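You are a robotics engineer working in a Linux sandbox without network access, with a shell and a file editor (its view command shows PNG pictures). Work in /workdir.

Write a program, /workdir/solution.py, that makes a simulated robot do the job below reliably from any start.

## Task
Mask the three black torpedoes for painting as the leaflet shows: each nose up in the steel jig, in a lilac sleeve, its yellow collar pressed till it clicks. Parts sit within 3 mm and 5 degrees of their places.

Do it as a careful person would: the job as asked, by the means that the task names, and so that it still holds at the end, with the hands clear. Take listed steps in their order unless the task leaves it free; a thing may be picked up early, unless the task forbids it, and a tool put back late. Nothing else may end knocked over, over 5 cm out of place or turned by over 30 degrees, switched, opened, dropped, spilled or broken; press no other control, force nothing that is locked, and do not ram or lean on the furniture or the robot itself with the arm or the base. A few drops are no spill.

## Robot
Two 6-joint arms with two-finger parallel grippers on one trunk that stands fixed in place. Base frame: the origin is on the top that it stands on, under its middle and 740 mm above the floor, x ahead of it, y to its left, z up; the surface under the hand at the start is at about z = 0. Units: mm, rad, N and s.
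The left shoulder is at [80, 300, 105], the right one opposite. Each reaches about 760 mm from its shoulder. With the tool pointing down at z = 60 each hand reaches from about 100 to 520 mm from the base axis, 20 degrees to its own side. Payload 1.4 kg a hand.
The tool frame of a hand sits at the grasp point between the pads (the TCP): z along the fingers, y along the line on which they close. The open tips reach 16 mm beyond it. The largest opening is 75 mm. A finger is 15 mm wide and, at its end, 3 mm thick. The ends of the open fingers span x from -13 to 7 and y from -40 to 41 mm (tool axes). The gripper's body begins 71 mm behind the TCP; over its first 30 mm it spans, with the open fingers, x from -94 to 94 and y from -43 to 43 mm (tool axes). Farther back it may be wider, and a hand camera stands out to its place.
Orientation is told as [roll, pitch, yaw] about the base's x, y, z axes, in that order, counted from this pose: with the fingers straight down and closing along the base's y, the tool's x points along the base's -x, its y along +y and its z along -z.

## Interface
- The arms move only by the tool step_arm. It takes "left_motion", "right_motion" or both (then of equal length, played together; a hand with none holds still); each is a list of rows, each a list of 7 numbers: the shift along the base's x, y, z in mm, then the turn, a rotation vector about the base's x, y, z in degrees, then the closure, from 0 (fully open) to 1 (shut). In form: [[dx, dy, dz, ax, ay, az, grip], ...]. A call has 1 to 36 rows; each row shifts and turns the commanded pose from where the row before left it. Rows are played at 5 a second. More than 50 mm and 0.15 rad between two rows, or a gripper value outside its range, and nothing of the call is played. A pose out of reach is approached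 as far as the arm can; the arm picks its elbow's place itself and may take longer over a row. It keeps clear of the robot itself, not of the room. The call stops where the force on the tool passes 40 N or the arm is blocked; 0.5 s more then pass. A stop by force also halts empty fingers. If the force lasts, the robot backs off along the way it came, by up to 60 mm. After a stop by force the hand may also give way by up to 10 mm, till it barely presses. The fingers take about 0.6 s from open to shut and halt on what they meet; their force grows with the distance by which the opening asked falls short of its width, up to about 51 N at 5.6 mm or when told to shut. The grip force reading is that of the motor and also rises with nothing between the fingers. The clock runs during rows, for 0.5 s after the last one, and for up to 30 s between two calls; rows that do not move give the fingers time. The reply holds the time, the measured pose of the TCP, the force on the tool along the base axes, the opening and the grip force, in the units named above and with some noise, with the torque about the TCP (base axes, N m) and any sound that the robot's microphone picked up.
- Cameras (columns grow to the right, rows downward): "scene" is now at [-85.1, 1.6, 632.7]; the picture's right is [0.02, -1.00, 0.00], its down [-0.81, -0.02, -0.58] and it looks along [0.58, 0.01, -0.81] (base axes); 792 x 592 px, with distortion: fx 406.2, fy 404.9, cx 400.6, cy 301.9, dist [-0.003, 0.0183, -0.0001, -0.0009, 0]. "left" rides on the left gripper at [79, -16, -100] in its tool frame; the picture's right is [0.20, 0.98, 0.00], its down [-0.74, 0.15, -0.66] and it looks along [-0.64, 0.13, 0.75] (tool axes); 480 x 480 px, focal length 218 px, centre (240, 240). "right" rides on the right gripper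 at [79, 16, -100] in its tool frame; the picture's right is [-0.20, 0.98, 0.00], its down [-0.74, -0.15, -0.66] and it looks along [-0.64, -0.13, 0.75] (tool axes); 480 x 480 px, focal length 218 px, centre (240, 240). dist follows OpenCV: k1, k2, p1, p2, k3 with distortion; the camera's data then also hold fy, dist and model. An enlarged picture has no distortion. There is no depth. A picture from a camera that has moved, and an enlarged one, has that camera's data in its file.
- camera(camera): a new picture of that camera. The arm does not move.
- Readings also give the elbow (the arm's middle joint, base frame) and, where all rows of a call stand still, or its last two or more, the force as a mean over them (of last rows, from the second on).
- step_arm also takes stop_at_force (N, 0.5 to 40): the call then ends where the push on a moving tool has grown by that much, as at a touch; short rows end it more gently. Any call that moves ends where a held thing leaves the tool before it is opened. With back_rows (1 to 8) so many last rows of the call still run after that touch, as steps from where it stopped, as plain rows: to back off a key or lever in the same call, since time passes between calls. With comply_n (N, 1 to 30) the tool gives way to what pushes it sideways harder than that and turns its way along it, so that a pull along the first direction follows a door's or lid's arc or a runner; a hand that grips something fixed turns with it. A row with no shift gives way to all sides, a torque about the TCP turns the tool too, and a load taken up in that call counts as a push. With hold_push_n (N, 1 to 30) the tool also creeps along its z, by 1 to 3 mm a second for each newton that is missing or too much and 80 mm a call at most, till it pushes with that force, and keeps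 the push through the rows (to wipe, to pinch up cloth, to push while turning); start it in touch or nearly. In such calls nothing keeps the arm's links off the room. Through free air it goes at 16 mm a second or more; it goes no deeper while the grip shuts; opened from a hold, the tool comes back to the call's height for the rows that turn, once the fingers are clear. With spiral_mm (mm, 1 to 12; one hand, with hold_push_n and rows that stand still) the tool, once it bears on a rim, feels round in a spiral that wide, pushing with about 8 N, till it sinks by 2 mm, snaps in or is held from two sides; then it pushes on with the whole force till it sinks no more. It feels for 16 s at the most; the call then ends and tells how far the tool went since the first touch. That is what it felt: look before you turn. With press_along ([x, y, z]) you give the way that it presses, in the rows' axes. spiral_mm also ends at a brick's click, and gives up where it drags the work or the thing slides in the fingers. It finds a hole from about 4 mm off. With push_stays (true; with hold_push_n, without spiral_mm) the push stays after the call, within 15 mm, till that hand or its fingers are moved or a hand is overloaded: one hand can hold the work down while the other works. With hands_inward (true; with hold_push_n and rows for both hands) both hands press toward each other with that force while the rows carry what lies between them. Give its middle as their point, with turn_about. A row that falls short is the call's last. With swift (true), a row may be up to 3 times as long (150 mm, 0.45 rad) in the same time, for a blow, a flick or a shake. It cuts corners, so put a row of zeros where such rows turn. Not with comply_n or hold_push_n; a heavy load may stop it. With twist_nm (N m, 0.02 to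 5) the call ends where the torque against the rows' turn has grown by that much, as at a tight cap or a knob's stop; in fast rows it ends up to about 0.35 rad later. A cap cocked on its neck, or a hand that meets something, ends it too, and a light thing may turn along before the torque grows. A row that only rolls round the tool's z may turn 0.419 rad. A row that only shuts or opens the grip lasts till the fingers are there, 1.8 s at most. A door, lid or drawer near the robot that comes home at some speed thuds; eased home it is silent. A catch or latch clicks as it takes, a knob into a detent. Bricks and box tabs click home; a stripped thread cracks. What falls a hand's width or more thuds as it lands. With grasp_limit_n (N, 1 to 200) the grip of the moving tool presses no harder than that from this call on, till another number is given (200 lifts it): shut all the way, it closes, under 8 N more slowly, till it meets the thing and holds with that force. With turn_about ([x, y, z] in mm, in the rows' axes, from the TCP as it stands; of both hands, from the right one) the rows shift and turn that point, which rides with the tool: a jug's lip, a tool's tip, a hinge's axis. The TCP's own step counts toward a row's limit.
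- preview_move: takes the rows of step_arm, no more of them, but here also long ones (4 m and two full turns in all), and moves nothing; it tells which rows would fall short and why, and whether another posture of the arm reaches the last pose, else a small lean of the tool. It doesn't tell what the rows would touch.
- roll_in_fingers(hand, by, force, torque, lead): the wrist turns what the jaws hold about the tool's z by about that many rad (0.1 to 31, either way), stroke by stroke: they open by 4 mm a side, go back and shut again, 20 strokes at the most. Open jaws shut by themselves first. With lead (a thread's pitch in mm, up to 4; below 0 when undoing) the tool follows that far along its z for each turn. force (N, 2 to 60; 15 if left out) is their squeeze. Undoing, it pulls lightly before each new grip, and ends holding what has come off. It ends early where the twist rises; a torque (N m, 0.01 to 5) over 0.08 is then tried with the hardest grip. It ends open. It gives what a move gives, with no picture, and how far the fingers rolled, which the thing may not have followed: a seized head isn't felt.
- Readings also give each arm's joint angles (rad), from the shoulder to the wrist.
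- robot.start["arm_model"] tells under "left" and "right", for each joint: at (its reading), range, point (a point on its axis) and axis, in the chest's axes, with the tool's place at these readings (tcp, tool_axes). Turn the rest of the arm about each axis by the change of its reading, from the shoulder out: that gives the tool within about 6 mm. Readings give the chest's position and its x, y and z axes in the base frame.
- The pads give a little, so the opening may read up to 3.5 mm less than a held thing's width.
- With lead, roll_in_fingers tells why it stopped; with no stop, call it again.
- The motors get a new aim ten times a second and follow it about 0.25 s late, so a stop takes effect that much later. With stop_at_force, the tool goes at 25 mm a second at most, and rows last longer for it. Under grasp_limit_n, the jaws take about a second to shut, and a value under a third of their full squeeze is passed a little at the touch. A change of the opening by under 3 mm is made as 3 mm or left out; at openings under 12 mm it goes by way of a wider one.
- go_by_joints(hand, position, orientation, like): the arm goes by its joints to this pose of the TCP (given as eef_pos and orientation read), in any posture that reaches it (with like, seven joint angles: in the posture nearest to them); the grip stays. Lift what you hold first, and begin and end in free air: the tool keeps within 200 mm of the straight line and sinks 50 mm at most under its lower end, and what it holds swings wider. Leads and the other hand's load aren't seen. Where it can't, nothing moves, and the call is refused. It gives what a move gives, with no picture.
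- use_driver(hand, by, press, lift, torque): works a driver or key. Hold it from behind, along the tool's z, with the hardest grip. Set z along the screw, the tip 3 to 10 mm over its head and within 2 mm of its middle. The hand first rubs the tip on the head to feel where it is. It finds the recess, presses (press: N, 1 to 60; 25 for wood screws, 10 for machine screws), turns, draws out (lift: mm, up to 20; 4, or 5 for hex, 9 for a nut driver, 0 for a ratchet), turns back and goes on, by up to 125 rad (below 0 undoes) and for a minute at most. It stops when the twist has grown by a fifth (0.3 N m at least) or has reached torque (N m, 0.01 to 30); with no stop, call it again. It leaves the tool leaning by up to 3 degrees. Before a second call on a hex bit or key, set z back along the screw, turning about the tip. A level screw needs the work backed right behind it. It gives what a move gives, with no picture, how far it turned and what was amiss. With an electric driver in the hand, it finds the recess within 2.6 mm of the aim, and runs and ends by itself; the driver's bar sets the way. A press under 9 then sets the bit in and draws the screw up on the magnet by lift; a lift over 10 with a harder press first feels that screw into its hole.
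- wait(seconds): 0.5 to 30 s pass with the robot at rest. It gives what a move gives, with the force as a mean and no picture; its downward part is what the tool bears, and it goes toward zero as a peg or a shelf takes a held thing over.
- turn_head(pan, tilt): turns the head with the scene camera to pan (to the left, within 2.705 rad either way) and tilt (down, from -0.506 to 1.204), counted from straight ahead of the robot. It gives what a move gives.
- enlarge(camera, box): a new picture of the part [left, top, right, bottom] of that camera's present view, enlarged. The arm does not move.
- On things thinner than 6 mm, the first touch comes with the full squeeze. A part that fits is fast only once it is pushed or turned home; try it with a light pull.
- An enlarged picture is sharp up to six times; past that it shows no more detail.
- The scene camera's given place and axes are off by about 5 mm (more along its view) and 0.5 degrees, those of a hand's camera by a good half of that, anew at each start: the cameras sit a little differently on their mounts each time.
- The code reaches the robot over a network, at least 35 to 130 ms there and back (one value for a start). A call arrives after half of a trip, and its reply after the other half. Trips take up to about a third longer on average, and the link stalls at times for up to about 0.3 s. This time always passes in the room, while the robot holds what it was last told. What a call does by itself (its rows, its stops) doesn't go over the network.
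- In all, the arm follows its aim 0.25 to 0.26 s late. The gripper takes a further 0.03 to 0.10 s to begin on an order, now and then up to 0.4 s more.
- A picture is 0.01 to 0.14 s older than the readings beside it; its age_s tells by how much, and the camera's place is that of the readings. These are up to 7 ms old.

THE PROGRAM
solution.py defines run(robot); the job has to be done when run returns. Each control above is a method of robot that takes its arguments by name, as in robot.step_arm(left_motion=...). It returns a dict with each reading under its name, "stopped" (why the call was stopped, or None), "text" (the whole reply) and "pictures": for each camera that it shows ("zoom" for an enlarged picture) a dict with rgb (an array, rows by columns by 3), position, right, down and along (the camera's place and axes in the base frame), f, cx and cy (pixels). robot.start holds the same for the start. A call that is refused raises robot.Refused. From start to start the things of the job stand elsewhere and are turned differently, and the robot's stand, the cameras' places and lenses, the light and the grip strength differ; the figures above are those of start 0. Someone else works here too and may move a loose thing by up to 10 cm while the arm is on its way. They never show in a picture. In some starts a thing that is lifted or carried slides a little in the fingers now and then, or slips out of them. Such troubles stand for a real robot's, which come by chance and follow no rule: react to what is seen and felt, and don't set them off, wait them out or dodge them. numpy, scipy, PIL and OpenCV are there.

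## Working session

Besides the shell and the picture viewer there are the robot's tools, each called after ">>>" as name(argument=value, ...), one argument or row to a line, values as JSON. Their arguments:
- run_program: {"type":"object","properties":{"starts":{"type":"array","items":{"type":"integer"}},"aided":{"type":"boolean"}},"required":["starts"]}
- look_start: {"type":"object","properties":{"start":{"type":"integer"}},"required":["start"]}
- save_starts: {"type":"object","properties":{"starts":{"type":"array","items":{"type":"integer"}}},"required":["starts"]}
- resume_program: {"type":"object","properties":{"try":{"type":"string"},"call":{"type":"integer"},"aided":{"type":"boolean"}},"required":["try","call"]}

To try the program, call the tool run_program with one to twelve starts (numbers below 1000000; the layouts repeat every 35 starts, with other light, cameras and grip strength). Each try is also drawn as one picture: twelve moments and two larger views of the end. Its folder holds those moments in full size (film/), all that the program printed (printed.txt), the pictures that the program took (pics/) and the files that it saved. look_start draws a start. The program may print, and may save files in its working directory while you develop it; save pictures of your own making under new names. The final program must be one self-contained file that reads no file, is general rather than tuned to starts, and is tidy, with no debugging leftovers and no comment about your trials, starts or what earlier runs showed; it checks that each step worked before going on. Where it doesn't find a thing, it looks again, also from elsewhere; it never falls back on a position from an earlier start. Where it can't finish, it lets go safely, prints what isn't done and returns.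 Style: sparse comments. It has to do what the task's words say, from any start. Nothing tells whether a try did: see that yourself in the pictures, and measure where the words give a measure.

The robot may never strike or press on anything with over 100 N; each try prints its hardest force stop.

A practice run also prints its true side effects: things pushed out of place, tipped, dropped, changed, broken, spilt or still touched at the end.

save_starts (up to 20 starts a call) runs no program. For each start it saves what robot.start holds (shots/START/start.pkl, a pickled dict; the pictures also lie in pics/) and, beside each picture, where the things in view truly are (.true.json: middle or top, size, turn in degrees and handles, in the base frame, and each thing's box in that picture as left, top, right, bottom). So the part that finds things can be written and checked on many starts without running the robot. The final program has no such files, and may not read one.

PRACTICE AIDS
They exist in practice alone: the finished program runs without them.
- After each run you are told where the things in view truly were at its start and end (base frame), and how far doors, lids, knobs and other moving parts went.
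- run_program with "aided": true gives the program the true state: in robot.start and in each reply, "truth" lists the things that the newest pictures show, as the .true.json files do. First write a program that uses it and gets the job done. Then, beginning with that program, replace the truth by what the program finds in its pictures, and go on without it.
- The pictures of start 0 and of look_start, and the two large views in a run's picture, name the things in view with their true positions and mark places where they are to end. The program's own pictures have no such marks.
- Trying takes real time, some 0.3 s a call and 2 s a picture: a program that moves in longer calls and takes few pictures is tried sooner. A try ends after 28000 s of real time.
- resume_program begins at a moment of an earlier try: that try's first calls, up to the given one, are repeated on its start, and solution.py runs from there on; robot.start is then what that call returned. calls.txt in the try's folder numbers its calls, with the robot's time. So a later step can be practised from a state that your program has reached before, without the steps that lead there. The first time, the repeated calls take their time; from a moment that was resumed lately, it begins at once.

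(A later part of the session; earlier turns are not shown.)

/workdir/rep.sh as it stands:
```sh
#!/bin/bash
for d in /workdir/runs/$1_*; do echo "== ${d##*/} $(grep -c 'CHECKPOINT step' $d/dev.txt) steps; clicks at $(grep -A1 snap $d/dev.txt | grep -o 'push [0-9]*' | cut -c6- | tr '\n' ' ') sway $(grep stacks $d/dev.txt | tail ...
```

>>> run_program(
  starts=[22,24,27,28,29,31,32,49,54,55,69,45],
)

```text
start 22: the program ran to its end; ended at 562 s after 431 calls; force stops 0; side effects: none; picture: runs/017_start22/film.png
truly, at the start (base frame, mm): primed torpedo middle [407.0, 80.0, 94.0], turned -90.0 degrees; lilac masking sleeve middle [437.0, -300.0, 59.0], turned -90.0 degrees; primed torpedo middle [372.0, 135.0, 94.0], turned -90.0 degrees; lilac masking sleeve middle [402.0, -355.0, 59.0], turned -90.0 degrees; primed torpedo middle [337.0, 190.0, 94.0], turned -90.0 degrees; lilac masking sleeve middle [367.0, -410.0, 59.0], turned -90.0 degrees; yellow masking collar middle [230.0, -294.0, 16.0], turned 8.0 degrees; yellow masking collar middle [278.0, -304.0, 16.0], turned -106.0 degrees; yellow masking collar middle [274.0, 1.0, 16.0], turned -64.0 degrees; spray jig middle [387.0, -110.0, 33.0], turned -90.0 degrees; masking board middle [357.0, -110.0, 28.0], turned -90.0 degrees; leaflet middle [646.0, -119.0, 133.0], turned -91.0 degrees; blue tray middle [247.0, 635.0, 13.0], turned -90.0 degrees
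truly, at the end (base frame, mm): primed torpedo middle [387.0, -45.0, 100.0], turned -119.0 degrees; lilac masking sleeve middle [387.0, -175.0, 105.0], turned -65.0 degrees; primed torpedo middle [387.0, -110.0, 100.0], turned -134.0 degrees; lilac masking sleeve middle [387.0, -110.0, 105.0], turned -59.0 degrees; primed torpedo middle [387.0, -175.0, 100.0], turned -118.0 degrees; lilac masking sleeve middle [387.0, -45.0, 105.0], turned -59.0 degrees; yellow masking collar middle [387.0, -175.0, 160.0], turned 71.0 degrees; yellow masking collar middle [387.0, -110.0, 160.0], turned -30.0 degrees; yellow masking collar middle [387.0, -45.0, 160.0], turned -71.0 degrees; blue tray middle [247.0, 635.0, 13.0], turned -90.0 degrees; spray jig middle [387.0, -110.0, 33.0], turned -90.0 degrees; masking board middle [357.0, -110.0, 28.0], turned -90.0 degrees
All three torpedoes are masked.

start 24: the program ran to its end; ended at 607 s after 465 calls; force stops 0; side effects: none; picture: runs/017_start24/film.png
truly, at the start (base frame, mm): primed torpedo middle [407.0, 80.0, 94.0], turned -90.0 degrees; lilac masking sleeve middle [437.0, -300.0, 59.0], turned -90.0 degrees; primed torpedo middle [372.0, 135.0, 94.0], turned -90.0 degrees; lilac masking sleeve middle [402.0, -355.0, 59.0], turned -90.0 degrees; primed torpedo middle [337.0, 190.0, 94.0], turned -90.0 degrees; lilac masking sleeve middle [367.0, -410.0, 59.0], turned -90.0 degrees; yellow masking collar middle [204.0, -66.0, 16.0], turned 51.0 degrees; yellow masking collar middle [264.0, -130.0, 16.0], turned -99.0 degrees; yellow masking collar middle [264.0, -261.0, 16.0], turned -144.0 degrees; spray jig middle [387.0, -110.0, 33.0], turned -90.0 degrees; masking board middle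 [357.0, -110.0, 28.0], turned -90.0 degrees; leaflet middle [642.0, -110.0, 133.0], turned -90.0 degrees; blue tray middle [247.0, 635.0, 13.0], turned -90.0 degrees
truly, at the end (base frame, mm): primed torpedo middle [387.0, -45.0, 100.0], turned -123.0 degrees; lilac masking sleeve middle [387.0, -175.0, 105.0], turned -48.0 degrees; primed torpedo middle [387.0, -110.0, 100.0], turned -132.0 degrees; lilac masking sleeve middle [387.0, -110.0, 105.0], turned -58.0 degrees; primed torpedo middle [387.0, -175.0, 100.0], turned -131.0 degrees; lilac masking sleeve middle [387.0, -45.0, 105.0], turned -55.0 degrees; yellow masking collar middle [387.0, -110.0, 160.0], turned -2.0 degrees; yellow masking collar middle [387.0, -45.0, 160.0], turned -78.0 degrees; yellow masking collar middle [387.0, -175.0, 160.0], turned -104.0 degrees; blue tray middle [247.0, 635.0, 13.0], turned -90.0 degrees; spray jig middle [387.0, -110.0, 33.0], turned -90.0 degrees; masking board middle [357.0, -110.0, 28.0], turned -90.0 degrees
the collar is not where it was
the collar is not between the fingers
All three torpedoes are masked.

start 27: the program ran to its end; ended at 606 s after 464 calls; force stops 0; side effects: none; picture: runs/017_start27/film.png
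truly, at the start (base frame, mm): primed torpedo middle [407.0, 80.0, 94.0], turned -90.0 degrees; lilac masking sleeve middle [437.0, -300.0, 59.0], turned -90.0 degrees; primed torpedo middle [372.0, 135.0, 94.0], turned -90.0 degrees; lilac masking sleeve middle [402.0, -355.0, 59.0], turned -90.0 degrees; primed torpedo middle [337.0, 190.0, 94.0], turned -90.0 degrees; lilac masking sleeve middle [367.0, -410.0, 59.0], turned -90.0 degrees; yellow masking collar middle [304.0, -416.0, 16.0], turned -75.0 degrees; yellow masking collar middle [230.0, -159.0, 16.0], turned -177.0 degrees; yellow masking collar middle [258.0, -95.0, 16.0], turned 151.0 degrees; spray jig middle [387.0, -110.0, 33.0], turned -90.0 degrees; masking board middle [357.0, -110.0, 28.0], turned -90.0 degrees; leaflet middle [642.0, -110.0, 133.0], turned -90.0 degrees; blue tray middle [247.0, 635.0, 13.0], turned -90.0 degrees
truly, at the end (base frame, mm): primed torpedo middle [387.0, -45.0, 100.0], turned -121.0 degrees; lilac masking sleeve middle [387.0, -175.0, 105.0], turned -69.0 degrees; primed torpedo middle [387.0, -110.0, 100.0], turned -130.0 degrees; lilac masking sleeve middle [387.0, -110.0, 105.0], turned -57.0 degrees; primed torpedo middle [387.0, -175.0, 100.0], turned -132.0 degrees; lilac masking sleeve middle [387.0, -45.0, 105.0], turned -59.0 degrees; yellow masking collar middle [387.0, -45.0, 160.0], turned 3.0 degrees; yellow masking collar middle [387.0, -175.0, 160.0], turned -127.0 degrees; yellow masking collar middle [387.0, -110.0, 160.0], turned 160.0 degrees; blue tray middle [247.0, 635.0, 13.0], turned -90.0 degrees; spray jig middle [387.0, -110.0, 33.0], turned -90.0 degrees; masking board middle [357.0, -110.0, 28.0], turned -90.0 degrees
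the collar is not where it was
All three torpedoes are masked.

start 28: the program ran to its end; ended at 599 s after 447 calls; force stops 0; side effects: none; picture: runs/017_start28/film.png
truly, at the start (base frame, mm): primed torpedo middle [407.0, 80.0, 94.0], turned -90.0 degrees; lilac masking sleeve middle [437.0, -300.0, 59.0], turned -90.0 degrees; primed torpedo middle [372.0, 135.0, 94.0], turned -90.0 degrees; lilac masking sleeve middle [402.0, -355.0, 59.0], turned -90.0 degrees; primed torpedo middle [337.0, 190.0, 94.0], turned -90.0 degrees; lilac masking sleeve middle [367.0, -410.0, 59.0], turned -90.0 degrees; yellow masking collar middle [213.0, -131.0, 16.0], turned -164.0 degrees; yellow masking collar middle [284.0, -127.0, 16.0], turned -45.0 degrees; yellow masking collar middle [215.0, -379.0, 16.0], turned 43.0 degrees; spray jig middle [387.0, -110.0, 33.0], turned -90.0 degrees; masking board middle [357.0, -110.0, 28.0], turned -90.0 degrees; leaflet middle [642.0, -110.0, 133.0], turned -90.0 degrees; blue tray middle [247.0, 635.0, 13.0], turned -90.0 degrees
truly, at the end (base frame, mm): primed torpedo middle [387.0, -45.0, 100.0], turned -115.0 degrees; lilac masking sleeve middle [387.0, -175.0, 105.0], turned -68.0 degrees; primed torpedo middle [387.0, -110.0, 100.0], turned -130.0 degrees; lilac masking sleeve middle [387.0, -110.0, 105.0], turned -63.0 degrees; primed torpedo middle [386.0, -175.0, 100.0], turned -131.0 degrees; lilac masking sleeve middle [387.0, -45.0, 105.0], turned -57.0 degrees; yellow masking collar middle [387.0, -110.0, 160.0], turned -179.0 degrees; yellow masking collar middle [387.0, -45.0, 160.0], turned -32.0 degrees; yellow masking collar middle [386.0, -175.0, 160.0], turned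 128.0 degrees; blue tray middle [247.0, 635.0, 13.0], turned -90.0 degrees; spray jig middle [387.0, -110.0, 33.0], turned -90.0 degrees; masking board middle [357.0, -110.0, 28.0], turned -90.0 degrees
the collar is not where it was
All three torpedoes are masked.

start 29: the program ran to its end; ended at 623 s after 449 calls; force stops 0; side effects: none; picture: runs/017_start29/film.png
truly, at the start (base frame, mm): primed torpedo middle [407.0, 130.0, 94.0], turned -90.0 degrees; lilac masking sleeve middle [438.0, -250.0, 59.0], turned -91.0 degrees; primed torpedo middle [372.0, 185.0, 94.0], turned -90.0 degrees; lilac masking sleeve middle [402.0, -305.0, 59.0], turned -90.0 degrees; primed torpedo middle [337.0, 240.0, 94.0], turned -90.0 degrees; lilac masking sleeve middle [367.0, -360.0, 59.0], turned -90.0 degrees; yellow masking collar middle [269.0, -83.0, 16.0], turned -117.0 degrees; yellow masking collar middle [276.0, -340.0, 16.0], turned 147.0 degrees; yellow masking collar middle [260.0, -187.0, 16.0], turned -126.0 degrees; spray jig middle [387.0, -60.0, 33.0], turned -90.0 degrees; masking board middle [357.0, -60.0, 28.0], turned -90.0 degrees; leaflet middle [645.0, -70.0, 133.0], turned -90.0 degrees; blue tray middle [247.0, 685.0, 13.0], turned -90.0 degrees
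truly, at the end (base frame, mm): primed torpedo middle [387.0, 5.0, 100.0], turned -111.0 degrees; lilac masking sleeve middle [388.0, -125.0, 105.0], turned -74.0 degrees; primed torpedo middle [387.0, -60.0, 100.0], turned -122.0 degrees; lilac masking sleeve middle [387.0, -60.0, 105.0], turned -77.0 degrees; primed torpedo middle [387.0, -125.0, 100.0], turned -132.0 degrees; lilac masking sleeve middle [387.0, 5.0, 105.0], turned -55.0 degrees; yellow masking collar middle [387.0, 5.0, 160.0], turned -79.0 degrees; yellow masking collar middle [387.0, -125.0, 160.0], turned -153.0 degrees; yellow masking collar middle [387.0, -60.0, 160.0], turned -64.0 degrees; blue tray middle [247.0, 685.0, 13.0], turned -90.0 degrees
the right arm stopped: stopped in row 7 (right hand): the held thing left the tool; the commanded pose is now the measured one
All three torpedoes are masked.

start 31: the program ran to its end; ended at 558 s after 422 calls; force stops 0; side effects: none; picture: runs/017_start31/film.png
truly, at the start (base frame, mm): primed torpedo middle [407.0, 80.0, 94.0], turned -90.0 degrees; lilac masking sleeve middle [437.0, -300.0, 59.0], turned -90.0 degrees; primed torpedo middle [372.0, 135.0, 94.0], turned -90.0 degrees; lilac masking sleeve middle [402.0, -355.0, 59.0], turned -90.0 degrees; primed torpedo middle [337.0, 190.0, 94.0], turned -90.0 degrees; lilac masking sleeve middle [367.0, -410.0, 59.0], turned -90.0 degrees; yellow masking collar middle [292.0, -253.0, 16.0], turned 165.0 degrees; yellow masking collar middle [290.0, 28.0, 16.0], turned 147.0 degrees; yellow masking collar middle [279.0, -124.0, 16.0], turned 23.0 degrees; spray jig middle [387.0, -110.0, 33.0], turned -90.0 degrees; masking board middle [357.0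, -110.0, 28.0], turned -90.0 degrees; leaflet middle [642.0, -110.0, 133.0], turned -90.0 degrees; blue tray middle [247.0, 635.0, 13.0], turned -90.0 degrees
truly, at the end (base frame, mm): primed torpedo middle [387.0, -45.0, 100.0], turned -117.0 degrees; lilac masking sleeve middle [387.0, -175.0, 105.0], turned -70.0 degrees; primed torpedo middle [387.0, -110.0, 100.0], turned -127.0 degrees; lilac masking sleeve middle [387.0, -110.0, 105.0], turned -63.0 degrees; primed torpedo middle [387.0, -175.0, 100.0], turned -129.0 degrees; lilac masking sleeve middle [387.0, -45.0, 105.0], turned -59.0 degrees; yellow masking collar middle [387.0, -175.0, 160.0], turned 173.0 degrees; yellow masking collar middle [387.0, -45.0, 160.0], turned 155.0 degrees; yellow masking collar middle [387.0, -110.0, 160.0], turned 16.0 degrees; blue tray middle [247.0, 635.0, 13.0], turned -90.0 degrees; spray jig middle [387.0, -110.0, 33.0], turned -90.0 degrees; masking board middle [357.0, -110.0, 28.0], turned -90.0 degrees
All three torpedoes are masked.

start 32: the program ran to its end; ended at 553 s after 421 calls; force stops 0; side effects: none; picture: runs/017_start32/film.png
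truly, at the start (base frame, mm): primed torpedo middle [407.0, 280.0, 94.0], turned -90.0 degrees; lilac masking sleeve middle [437.0, -100.0, 59.0], turned -90.0 degrees; primed torpedo middle [372.0, 335.0, 94.0], turned -90.0 degrees; lilac masking sleeve middle [402.0, -155.0, 59.0], turned -90.0 degrees; primed torpedo middle [337.0, 390.0, 94.0], turned -90.0 degrees; lilac masking sleeve middle [367.0, -210.0, 59.0], turned -90.0 degrees; yellow masking collar middle [197.0, -161.0, 16.0], turned 117.0 degrees; yellow masking collar middle [281.0, -136.0, 16.0], turned -117.0 degrees; yellow masking collar middle [198.0, -69.0, 16.0], turned -162.0 degrees; spray jig middle [387.0, 90.0, 33.0], turned -90.0 degrees; masking board middle [357.0, 90.0, 28.0], turned -90.0 degrees; leaflet middle [642.0, 90.0, 133.0], turned -90.0 degrees
truly, at the end (base frame, mm): primed torpedo middle [387.0, 155.0, 100.0], turned -122.0 degrees; lilac masking sleeve middle [387.0, 25.0, 105.0], turned -88.0 degrees; primed torpedo middle [387.0, 90.0, 100.0], turned -128.0 degrees; lilac masking sleeve middle [387.0, 90.0, 105.0], turned -58.0 degrees; primed torpedo middle [387.0, 25.0, 100.0], turned -125.0 degrees; lilac masking sleeve middle [387.0, 154.0, 105.0], turned -71.0 degrees; yellow masking collar middle [387.0, 90.0, 160.0], turned 157.0 degrees; yellow masking collar middle [387.0, 25.0, 160.0], turned -104.0 degrees; yellow masking collar middle [387.0, 155.0, 160.0], turned -116.0 degrees; masking board middle [357.0, 90.0, 28.0], turned -90.0 degrees; spray jig middle [387.0, 90.0, 33.0], turned -90.0 degrees
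All three torpedoes are masked.

start 49: the program ran to its end; ended at 619 s after 441 calls; force stops 0; side effects: none; picture: runs/017_start49/film.png
truly, at the start (base frame, mm): primed torpedo middle [407.0, 80.0, 94.0], turned -90.0 degrees; lilac masking sleeve middle [437.0, -300.0, 59.0], turned -90.0 degrees; primed torpedo middle [372.0, 135.0, 94.0], turned -90.0 degrees; lilac masking sleeve middle [402.0, -355.0, 59.0], turned -90.0 degrees; primed torpedo middle [337.0, 190.0, 94.0], turned -90.0 degrees; lilac masking sleeve middle [367.0, -410.0, 59.0], turned -90.0 degrees; yellow masking collar middle [290.0, -141.0, 16.0], turned 59.0 degrees; yellow masking collar middle [208.0, 16.0, 16.0], turned 139.0 degrees; yellow masking collar middle [271.0, -67.0, 16.0], turned -125.0 degrees; spray jig middle [387.0, -110.0, 33.0], turned -90.0 degrees; masking board middle [357.0, -110.0, 28.0], turned -90.0 degrees; leaflet middle [642.0, -110.0, 133.0], turned -90.0 degrees; blue tray middle [247.0, 635.0, 13.0], turned -90.0 degrees
truly, at the end (base frame, mm): primed torpedo middle [387.0, -45.0, 100.0], turned -113.0 degrees; lilac masking sleeve middle [387.0, -175.0, 105.0], turned -70.0 degrees; primed torpedo middle [387.0, -110.0, 100.0], turned -131.0 degrees; lilac masking sleeve middle [387.0, -110.0, 105.0], turned -61.0 degrees; primed torpedo middle [387.0, -175.0, 100.0], turned -131.0 degrees; lilac masking sleeve middle [387.0, -45.0, 105.0], turned -58.0 degrees; yellow masking collar middle [387.0, -175.0, 160.0], turned 45.0 degrees; yellow masking collar middle [387.0, -45.0, 160.0], turned 122.0 degrees; yellow masking collar middle [387.0, -110.0, 160.0], turned -147.0 degrees; blue tray middle [247.0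, 635.0, 13.0], turned -90.0 degrees; spray jig middle [387.0, -110.0, 33.0], turned -90.0 degrees; masking board middle [357.0, -110.0, 28.0], turned -90.0 degrees
All three torpedoes are masked.

start 54: the simulator could not run this start; take another

start 55: the program ran to its end; ended at 604 s after 422 calls; force stops 0; side effects: none; picture: runs/017_start55/film.png
truly, at the start (base frame, mm): primed torpedo middle [357.0, 180.0, 94.0], turned -90.0 degrees; lilac masking sleeve middle [387.0, -200.0, 59.0], turned -90.0 degrees; primed torpedo middle [322.0, 235.0, 94.0], turned -90.0 degrees; lilac masking sleeve middle [352.0, -255.0, 59.0], turned -90.0 degrees; primed torpedo middle [288.0, 290.0, 94.0], turned -84.0 degrees; lilac masking sleeve middle [317.0, -310.0, 59.0], turned -90.0 degrees; yellow masking collar middle [207.0, 84.0, 16.0], turned 77.0 degrees; yellow masking collar middle [242.0, 34.0, 16.0], turned 44.0 degrees; yellow masking collar middle [247.0, -338.0, 16.0], turned -135.0 degrees; spray jig middle [337.0, -10.0, 33.0], turned -90.0 degrees; masking board middle [307.0, -10.0, 28.0], turned -90.0 degrees; leaflet middle [592.0, -10.0, 133.0], turned -90.0 degrees
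truly, at the end (base frame, mm): primed torpedo middle [337.0, 55.0, 100.0], turned -99.0 degrees; lilac masking sleeve middle [337.0, -10.0, 105.0], turned -97.0 degrees; primed torpedo middle [337.0, -10.0, 100.0], turned -115.0 degrees; lilac masking sleeve middle [337.0, -75.0, 105.0], turned -43.0 degrees; primed torpedo middle [337.0, -75.0, 100.0], turned -92.0 degrees; lilac masking sleeve middle [337.0, 55.0, 105.0], turned -41.0 degrees; yellow masking collar middle [337.0, 55.0, 160.0], turned 45.0 degrees; yellow masking collar middle [337.0, -10.0, 160.0], turned 10.0 degrees; yellow masking collar middle [337.0, -75.0, 160.0], turned -33.0 degrees
All three torpedoes are masked.

start 69: the program ran to its end; ended at 571 s after 420 calls; force stops 0; side effects: none; picture: runs/017_start69/film.png
truly, at the start (base frame, mm): primed torpedo middle [357.0, 130.0, 94.0], turned -90.0 degrees; lilac masking sleeve middle [387.0, -250.0, 59.0], turned -90.0 degrees; primed torpedo middle [322.0, 185.0, 94.0], turned -90.0 degrees; lilac masking sleeve middle [352.0, -305.0, 59.0], turned -90.0 degrees; primed torpedo middle [286.0, 241.0, 94.0], turned -96.0 degrees; lilac masking sleeve middle [317.0, -360.0, 59.0], turned -90.0 degrees; yellow masking collar middle [159.0, -10.0, 16.0], turned -99.0 degrees; yellow masking collar middle [205.0, -299.0, 16.0], turned 154.0 degrees; yellow masking collar middle [160.0, -177.0, 16.0], turned -178.0 degrees; spray jig middle [337.0, -60.0, 33.0], turned -90.0 degrees; masking board middle [307.0, -60.0, 28.0], turned -90.0 degrees; leaflet middle [592.0, -60.0, 133.0], turned -90.0 degrees
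truly, at the end (base frame, mm): primed torpedo middle [337.0, 5.0, 100.0], turned -110.0 degrees; lilac masking sleeve middle [337.0, -125.0, 105.0], turned -67.0 degrees; primed torpedo middle [337.0, -60.0, 100.0], turned -112.0 degrees; lilac masking sleeve middle [337.0, -60.0, 105.0], turned -89.0 degrees; primed torpedo middle [337.0, -125.0, 100.0], turned -135.0 degrees; lilac masking sleeve middle [337.0, 5.0, 105.0], turned -84.0 degrees; yellow masking collar middle [337.0, 5.0, 160.0], turned -116.0 degrees; yellow masking collar middle [337.0, -125.0, 160.0], turned 101.0 degrees; yellow masking collar middle [337.0, -60.0, 160.0], turned -141.0 degrees; spray jig middle [337.0, -60.0, 33.0], turned -90.0 degrees
All three torpedoes are masked.

start 45: the program ran to its end; ended at 600 s after 456 calls; force stops 0; side effects: none; picture: runs/017_start45/film.png
truly, at the start (base frame, mm): primed torpedo middle [357.0, 30.0, 94.0], turned -90.0 degrees; lilac masking sleeve middle [387.0, -349.0, 59.0], turned -89.0 degrees; primed torpedo middle [322.0, 85.0, 94.0], turned -90.0 degrees; lilac masking sleeve middle [352.0, -405.0, 59.0], turned -90.0 degrees; primed torpedo middle [287.0, 140.0, 94.0], turned -90.0 degrees; lilac masking sleeve middle [317.0, -460.0, 59.0], turned -90.0 degrees; yellow masking collar middle [212.0, -441.0, 16.0], turned 64.0 degrees; yellow masking collar middle [138.0, -195.0, 16.0], turned -43.0 degrees; yellow masking collar middle [179.0, -123.0, 16.0], turned -92.0 degrees; blue tray middle [197.0, 585.0, 13.0], turned -90.0 degrees; spray jig middle [337.0, -160.0, 33.0], turned -90.0 degrees; masking board middle [307.0, -160.0, 28.0], turned -90.0 degrees
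truly, at the end (base frame, mm): primed torpedo middle [337.0, -95.0, 100.0], turned -119.0 degrees; lilac masking sleeve middle [338.0, -225.0, 105.0], turned -61.0 degrees; primed torpedo middle [336.0, -160.0, 100.0], turned -135.0 degrees; lilac masking sleeve middle [337.0, -160.0, 105.0], turned -58.0 degrees; primed torpedo middle [337.0, -225.0, 100.0], turned -128.0 degrees; lilac masking sleeve middle [337.0, -95.0, 105.0], turned -48.0 degrees; yellow masking collar middle [336.0, -160.0, 160.0], turned 153.0 degrees; yellow masking collar middle [337.0, -225.0, 160.0], turned -23.0 degrees; yellow masking collar middle [337.0, -95.0, 160.0], turned -50.0 degrees; spray jig middle [337.0, -160.0, 33.0], turned -90.0 degrees; blue tray middle [197.0, 585.0, 13.0], turned -90.0 degrees; masking board middle [307.0, -160.0, 28.0], turned -90.0 degrees
All three torpedoes are masked.
```

```bash
cd /workdir && cp -r src old/v017; ./rep.sh 017 2>&1 | cut -c1-140; grep -B8 -A6 "left the tool" runs/017_start29/dev.txt | cut -c1-170 | head -24; grep -B6 "not between" runs/017_start24/dev.txt | cut -c1-170
```

```text
== 017_start22 13 steps; clicks at 12 12 16  sway [-0.2 0.1][-0.2 0.0][-0.2 0.1]
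== 017_start24 15 steps; clicks at 12 16 12  sway [0.2 0.3][-0.5 0.2][-0.2 0.1]
[254 330s] TROUBLE the collar is not where it was
[273 356s] TROUBLE the collar is not between the fingers
== 017_start27 15 steps; clicks at 20 20 16  sway [-0.3 -0.0][-0.4 0.2][-0.2 -0.3]
[397 521s] TROUBLE the collar is not where it was
== 017_start28 15 steps; clicks at 16 20 12  sway [-0.4 0.0][-0.6 -0.2][-0.2 -0.2]
[327 441s] TROUBLE the collar is not where it was
== 017_start29 14 steps; clicks at 16 8 16  sway [0.4 0.1][0.5 0.4][-0.0 0.5]
[260 366s] TROUBLE the right arm stopped: stopped in row 7 (right hand): the held thing left the tool; the commanded pose is now the measure
== 017_start31 13 steps; clicks at 16 8 16  sway [0.2 0.4][0.1 0.5][-0.4 0.1]
== 017_start32 13 steps; clicks at 12 8 8  sway [-0.1 0.1][ 0.3 -0.0][ 0.3 -0.4]
== 017_start45 14 steps; clicks at 12 20 12  sway [ 0.5 -0.1][-0.3 -0.1][-0.0 -0.1]
[393 520s] PUT DOWN 4.8s [236.7  22.9  78.7]
== 017_start49 14 steps; clicks at 20 16 12  sway [0.3 0.0][-0.3 0.1][-0.2 -0.1]
== 017_start55 13 steps; clicks at 16 8 12  sway [-0.4 0.1][-0.0 0.2][-0.4 0.4]
== 017_start69 13 steps; clicks at 12 12 16  sway [-0.0 0.0][-0.1 -0.2][-0.3 0.3]
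[239 338s] CHECKPOINT step
[248 342s] SURVEY 0.8s [394.6 -61.6] c[ 284 -342   16] c[276 -85  16] c[ 268 -189   16]
[248 342s]    stacks s 56.7 t 16.0[-0.1  0.1] | s 56.3 t 16.0[0.4 0.3] | s 56.7 t 16.0[ 0.4 -0.1]
[248 342s] PLAN 2.3s cost 1.2 right collar [276.3 -84.9  16.0] tilt 30 head 45
[249 347s]    grip (45.4,) gap 45.3 N 0.2
[251 353s]        fit anchor 1.00 1.00 [-1.5  2.7 -0.7  0.0  0.1  0.0]
[254 356s]        fit anchor 1.00 1.00 [ 0.7 -0.9 -0.1  0.1  0.0 -0.0]
[259 364s]    grip (0, 2) gap 18.4 N 3.8
[260 366s]    !! stopped in row 7 (right hand): the held thing left the tool; the commanded pose is now the measured one ['stopped in row 7 (right hand): the held thing l
[260 366s] TROUBLE the right arm stopped: stopped in row 7 (right hand): the held thing left the tool; the commanded pose is now the measured one
[260 366s] CHECKPOINT step
[261 367s]    relax [-119.6   40.4   -3.5] mouth -132.1 lean [0.6 0.0] F [-0.4  0.7 -0.1] gap 0.0 
[262 368s]    grip (23.0,) gap 23.0 N 0.0
[272 375s] SURVEY 0.8s [394.6 -61.6] c[ 284 -342   16] c[ 268 -189   16] c[276 -84  16]
[272 375s]    stacks s 56.9 t 16.0[0.2 0.1] | s 56.3 t 16.0[0.4 0.3] | s 56.6 t 16.0[0.5 0.0]
[272 375s] PLAN 2.3s cost 1.4 right collar [275.8 -83.7  15.9] tilt 30 head 15
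[263 335s]    stacks s 56.2 t 16.0[-1.1 -2.3] | s 56.1 t 16.0[-0.1 -0.1] | s 56.6 t 16.0[0.3 0.1]
[263 335s] PLAN 2.3s cost 0.8 right collar [211.8 -63.9  15.9] tilt 30 head 57
[264 340s]    grip (45.4,) gap 45.5 N 0.0
[266 346s]        fit anchor 1.00 1.00 [-2.0  2.9  1.6  0.1  0.1  0.0]
[269 349s]        fit anchor 1.00 1.00 [-1.1  0.5  0.4  0.1  0.0  0.0]
[273 356s]    grip (0, 2) gap 13.0 N 18.5
[273 356s] TROUBLE the collar is not between the fingers
```

View /workdir/runs/017_start29/film.png

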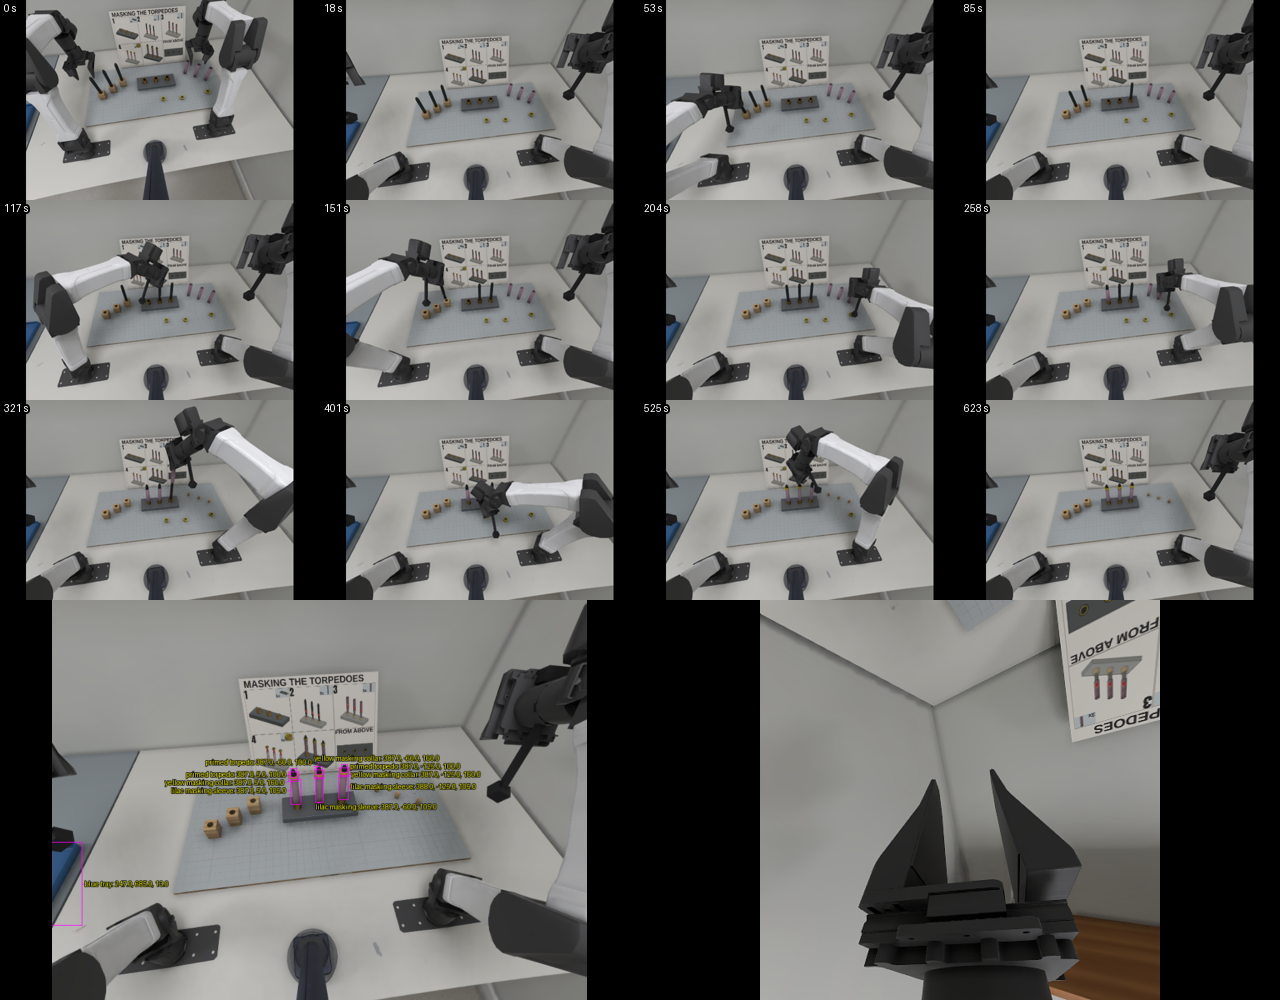

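```bash
cd /workdir && for k in "0, 6" "0, 2" "0, 35"; do echo $k; grep -h "grip ($k)" runs/01[1-7]*/dev.txt | awk '{print $(NF-2), $NF}' | python3 -c "
import sys,numpy as np
a=np.loadtxt(sys.stdin);print(len(a),np.percentile(a,[0,2,10,50,90,98,100],axis=0).T.round(1));print(a[a[:,1].argsort()[-5:]].tolist())"; done; grep -h "grip (2[01]" runs/00*/dev.txt runs/010*/dev.txt | head; grep -n -B3 -A12 "grip (21" runs/00[89]*/dev.txt | cut -c1-190 | head -50
```

```text
0, 6
124 [[17.3 17.5 17.6 18.  18.6 18.8 18.8]
 [ 3.2  3.7  4.3  7.5  9.3 10.3 10.7]]
[[18.0, 10.0], [17.9, 10.2], [17.7, 10.4], [17.8, 10.4], [17.8, 10.7]]
0, 2
118 [[12.4 16.  17.6 18.1 18.8 19.4 19.5]
 [ 2.3  2.4  2.9  3.7  4.9  6.  18.8]]
[[16.7, 5.8], [15.9, 5.9], [16.2, 6.0], [13.0, 18.5], [12.4, 18.8]]
0, 35
160 [[13.4 13.5 13.6 13.9 14.  14.1 14.1]
 [29.5 29.8 30.5 32.  35.3 36.6 37.2]]
[[13.9, 36.4], [13.6, 36.7], [13.9, 36.7], [13.9, 37.0], [13.8, 37.2]]
[263 350s]    grip (21, 12) gap 19.6 N 2.7
[262 350s]    grip (21.6, 12) gap 20.0 N 2.3
[324 430s]    grip (21.6, 12) gap 20.0 N 2.4
[380 504s]    grip (21.6, 12) gap 21.8 N 0.5
runs/009_start2/dev.txt-5-[250 333s]    grip (45.4,) gap 45.9 N 0.0
runs/009_start2/dev.txt-6-[252 337s]        fit anchor 1.00 1.00 [ 3.6 -0.5 -0.5  0.1  0.3  0.1]
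runs/009_start2/dev.txt-7-[255 340s]        fit anchor 1.00 1.00 [-0.5 -0.8  0.4 -0.2 -0.1 -0.0]
runs/009_start2/dev.txt:8:[263 350s]    grip (21, 12) gap 19.6 N 2.7
runs/009_start2/dev.txt-9-[264 353s] CHECKPOINT fit
runs/009_start2/dev.txt-10-[267 362s]        fit anchor 0.98 1.00 [-3.8  2.1  0.2  0.2  0.1 -0.0]
runs/009_start2/dev.txt-11-[268 362s]        fit measure_held 0.77 1.00 [ 7.8  6.6 -6.5  8.5 -7.6 -0.2]
runs/009_start2/dev.txt-12-[269 362s]        fit measure_held 0.01 1.00 [-0.0 -0.0  0.0 -0.0  0.0 -0.0]
runs/009_start2/dev.txt-13-[269 362s]        held: tcp in part [-1.1  3.3 27.5] tilt 13.9
runs/009_start2/dev.txt-14-[269 362s]    locate [ 6.2  3.5 41.7] mouth 10.3 lean [-7.2 -8.0] F [-0.3 -1.1  0.2] gap 19.6 TRUE [383 -50 209] t1 203.0
runs/009_start2/dev.txt-15-[270 367s]    lower 36 [  7.5   6.1 251.8] mouth 220.4 lean [-34.7 -29.0] F [1.1 0.0 1.1] gap 19.6 TRUE [379 -50 408] t41 394.0
runs/009_start2/dev.txt-16-[271 367s]        fit anchor 0.00 0.00 [0.0 0.0 0.0 0.0 0.0 0.0]
runs/009_start2/dev.txt-17-[271 367s] TROUBLE the torpedo is not where it was
runs/009_start2/dev.txt-18-[271 367s] Traceback (most recent call last):
runs/009_start2/dev.txt-19-  File "solution.py", line 1334, in run
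runs/009_start2/dev.txt-20-    resumed(tag,job,*o)
```

```bash
cd /workdir; for s in 27 45 49; do grep -E "PRESS|push|slid" runs/017_start$s/dev.txt | grep -B6 -A2 "push 20" | cut -c1-100; done | head -60
```

```text
[288 378s]    slid [ 0.8  1.6 21.4] F [3.3 2.9 1.7] gap 17.1 
[292 382s]    slid [1.1 0.5 1.3] F [4.7 3.5 3.6] gap 17.1 
[293 384s]    push 4 [ 1.3  1.0 -0.1] F [1.9 0.9 5.8] gap 17.1 
[294 386s]    push 8 [ 4.2  2.8 -0.9] F [ 2.6  1.1 11.2] gap 17.1 
[295 387s]    push 12 [ 4.7  2.8 -1.8] F [ 0.1  1.1 14.0] gap 17.1 
[296 389s]    push 16 [ 4.9  2.5 -3.1] F [ 0.4  1.0 17.7] gap 17.1 
[297 390s]    push 20 [ 4.1  1.8 -5.7] F [-1.1 -0.4 19.8] gap 17.1 
[298 392s]    slid [ 5.5  2.7 -0.8] F [3.5 2.7 5.7] gap 17.1 
[301 396s]    slid [-0.7  1.9 50.1] F [-4.5 -3.3 -4.6] gap 39.9 
--
[371 488s]    slid [ 1.8  0.3 23.4] F [4.8 3.5 3.3] gap 17.1 
[375 492s]    slid [1.3 0.4 2.0] F [3.6 3.4 2.7] gap 17.1 
[376 494s]    push 4 [ 0.2 -0.6  0.3] F [0.5 0.4 5.6] gap 17.1 
[377 495s]    push 8 [ 0.7 -0.4 -0.5] F [ 0.4  0.5 10.5] gap 17.1 
[378 497s]    push 12 [ 1.8  0.0 -1.1] F [ 1.5  0.0 15.8] gap 17.1 
[379 498s]    push 16 [ 1.3 -0.4 -2.2] F [ 0.4  0.5 17.2] gap 17.1 
[380 499s]    push 20 [ 0.4 -1.6 -6.6] F [-0.3  0.6 20.6] gap 17.5 
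[381 502s]    slid [ 4.5  1.3 -0.4] F [0.0 1.0 5.3] gap 17.5 
[384 506s]    slid [ 0.1  1.1 48.4] F [-4.1 -2.0 -4.4] gap 40.2 
[348 445s]    slid [ 0.1 -0.5 21.8] F [ 4.0 -0.3  2.8] gap 17.3 
[351 449s]    slid [-0.1 -0.6  0.6] F [2.8 0.7 3.4] gap 17.3 
[352 450s]    push 4 [-0.2 -2.3 -0.0] F [2.1 1.3 8.4] gap 17.3 
[353 452s]    push 8 [-0.3 -2.0 -0.4] F [ 1.7  0.8 13.1] gap 17.3 
[354 453s]    push 12 [-0.3 -3.0 -1.6] F [ 0.1  1.5 16.2] gap 17.3 
[355 455s]    push 16 [-0.1 -3.8 -4.9] F [-0.3 -0.2 19.0] gap 17.3 
[356 456s]    push 20 [-0.5 -4.3 -7.7] F [-0.5 -0.3 23.0] gap 17.3 
[357 458s]    slid [ 2.2  1.1 -1.0] F [ 0.8 -1.5  7.7] gap 17.3 
[360 462s]    slid [ 0.2 -0.7 42.8] F [-2.9 -1.9 -2.8] gap 40.5 
[286 400s]    slid [ 1.9  0.3 23.3] F [3.7 3.3 1.7] gap 17.3 
[291 406s]    slid [1.6 1.3 1.8] F [3.8 4.0 2.6] gap 17.3 
[292 408s]    push 4 [ 0.7 -0.2 -1.0] F [0.0 0.3 4.9] gap 17.3 
[293 409s]    push 8 [ 2.5  0.9 -2.0] F [-0.2  1.6 10.1] gap 17.3 
[294 411s]    push 12 [ 3.3  1.6 -3.0] F [-0.1  0.3 15.0] gap 17.3 
[295 413s]    push 16 [ 3.2  1.1 -4.1] F [-1.5 -1.5 16.4] gap 17.3 
[296 414s]    push 20 [ 2.4  0.7 -7.5] F [ 0.2  0.3 21.8] gap 17.3 
[297 416s]    slid [ 5.0  3.4 -1.4] F [3.7 3.1 5.6] gap 17.3 
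[300 421s]    slid [ 0.7 -1.0 45.9] F [-5.6 -2.5 -4.8] gap 40.3 
```

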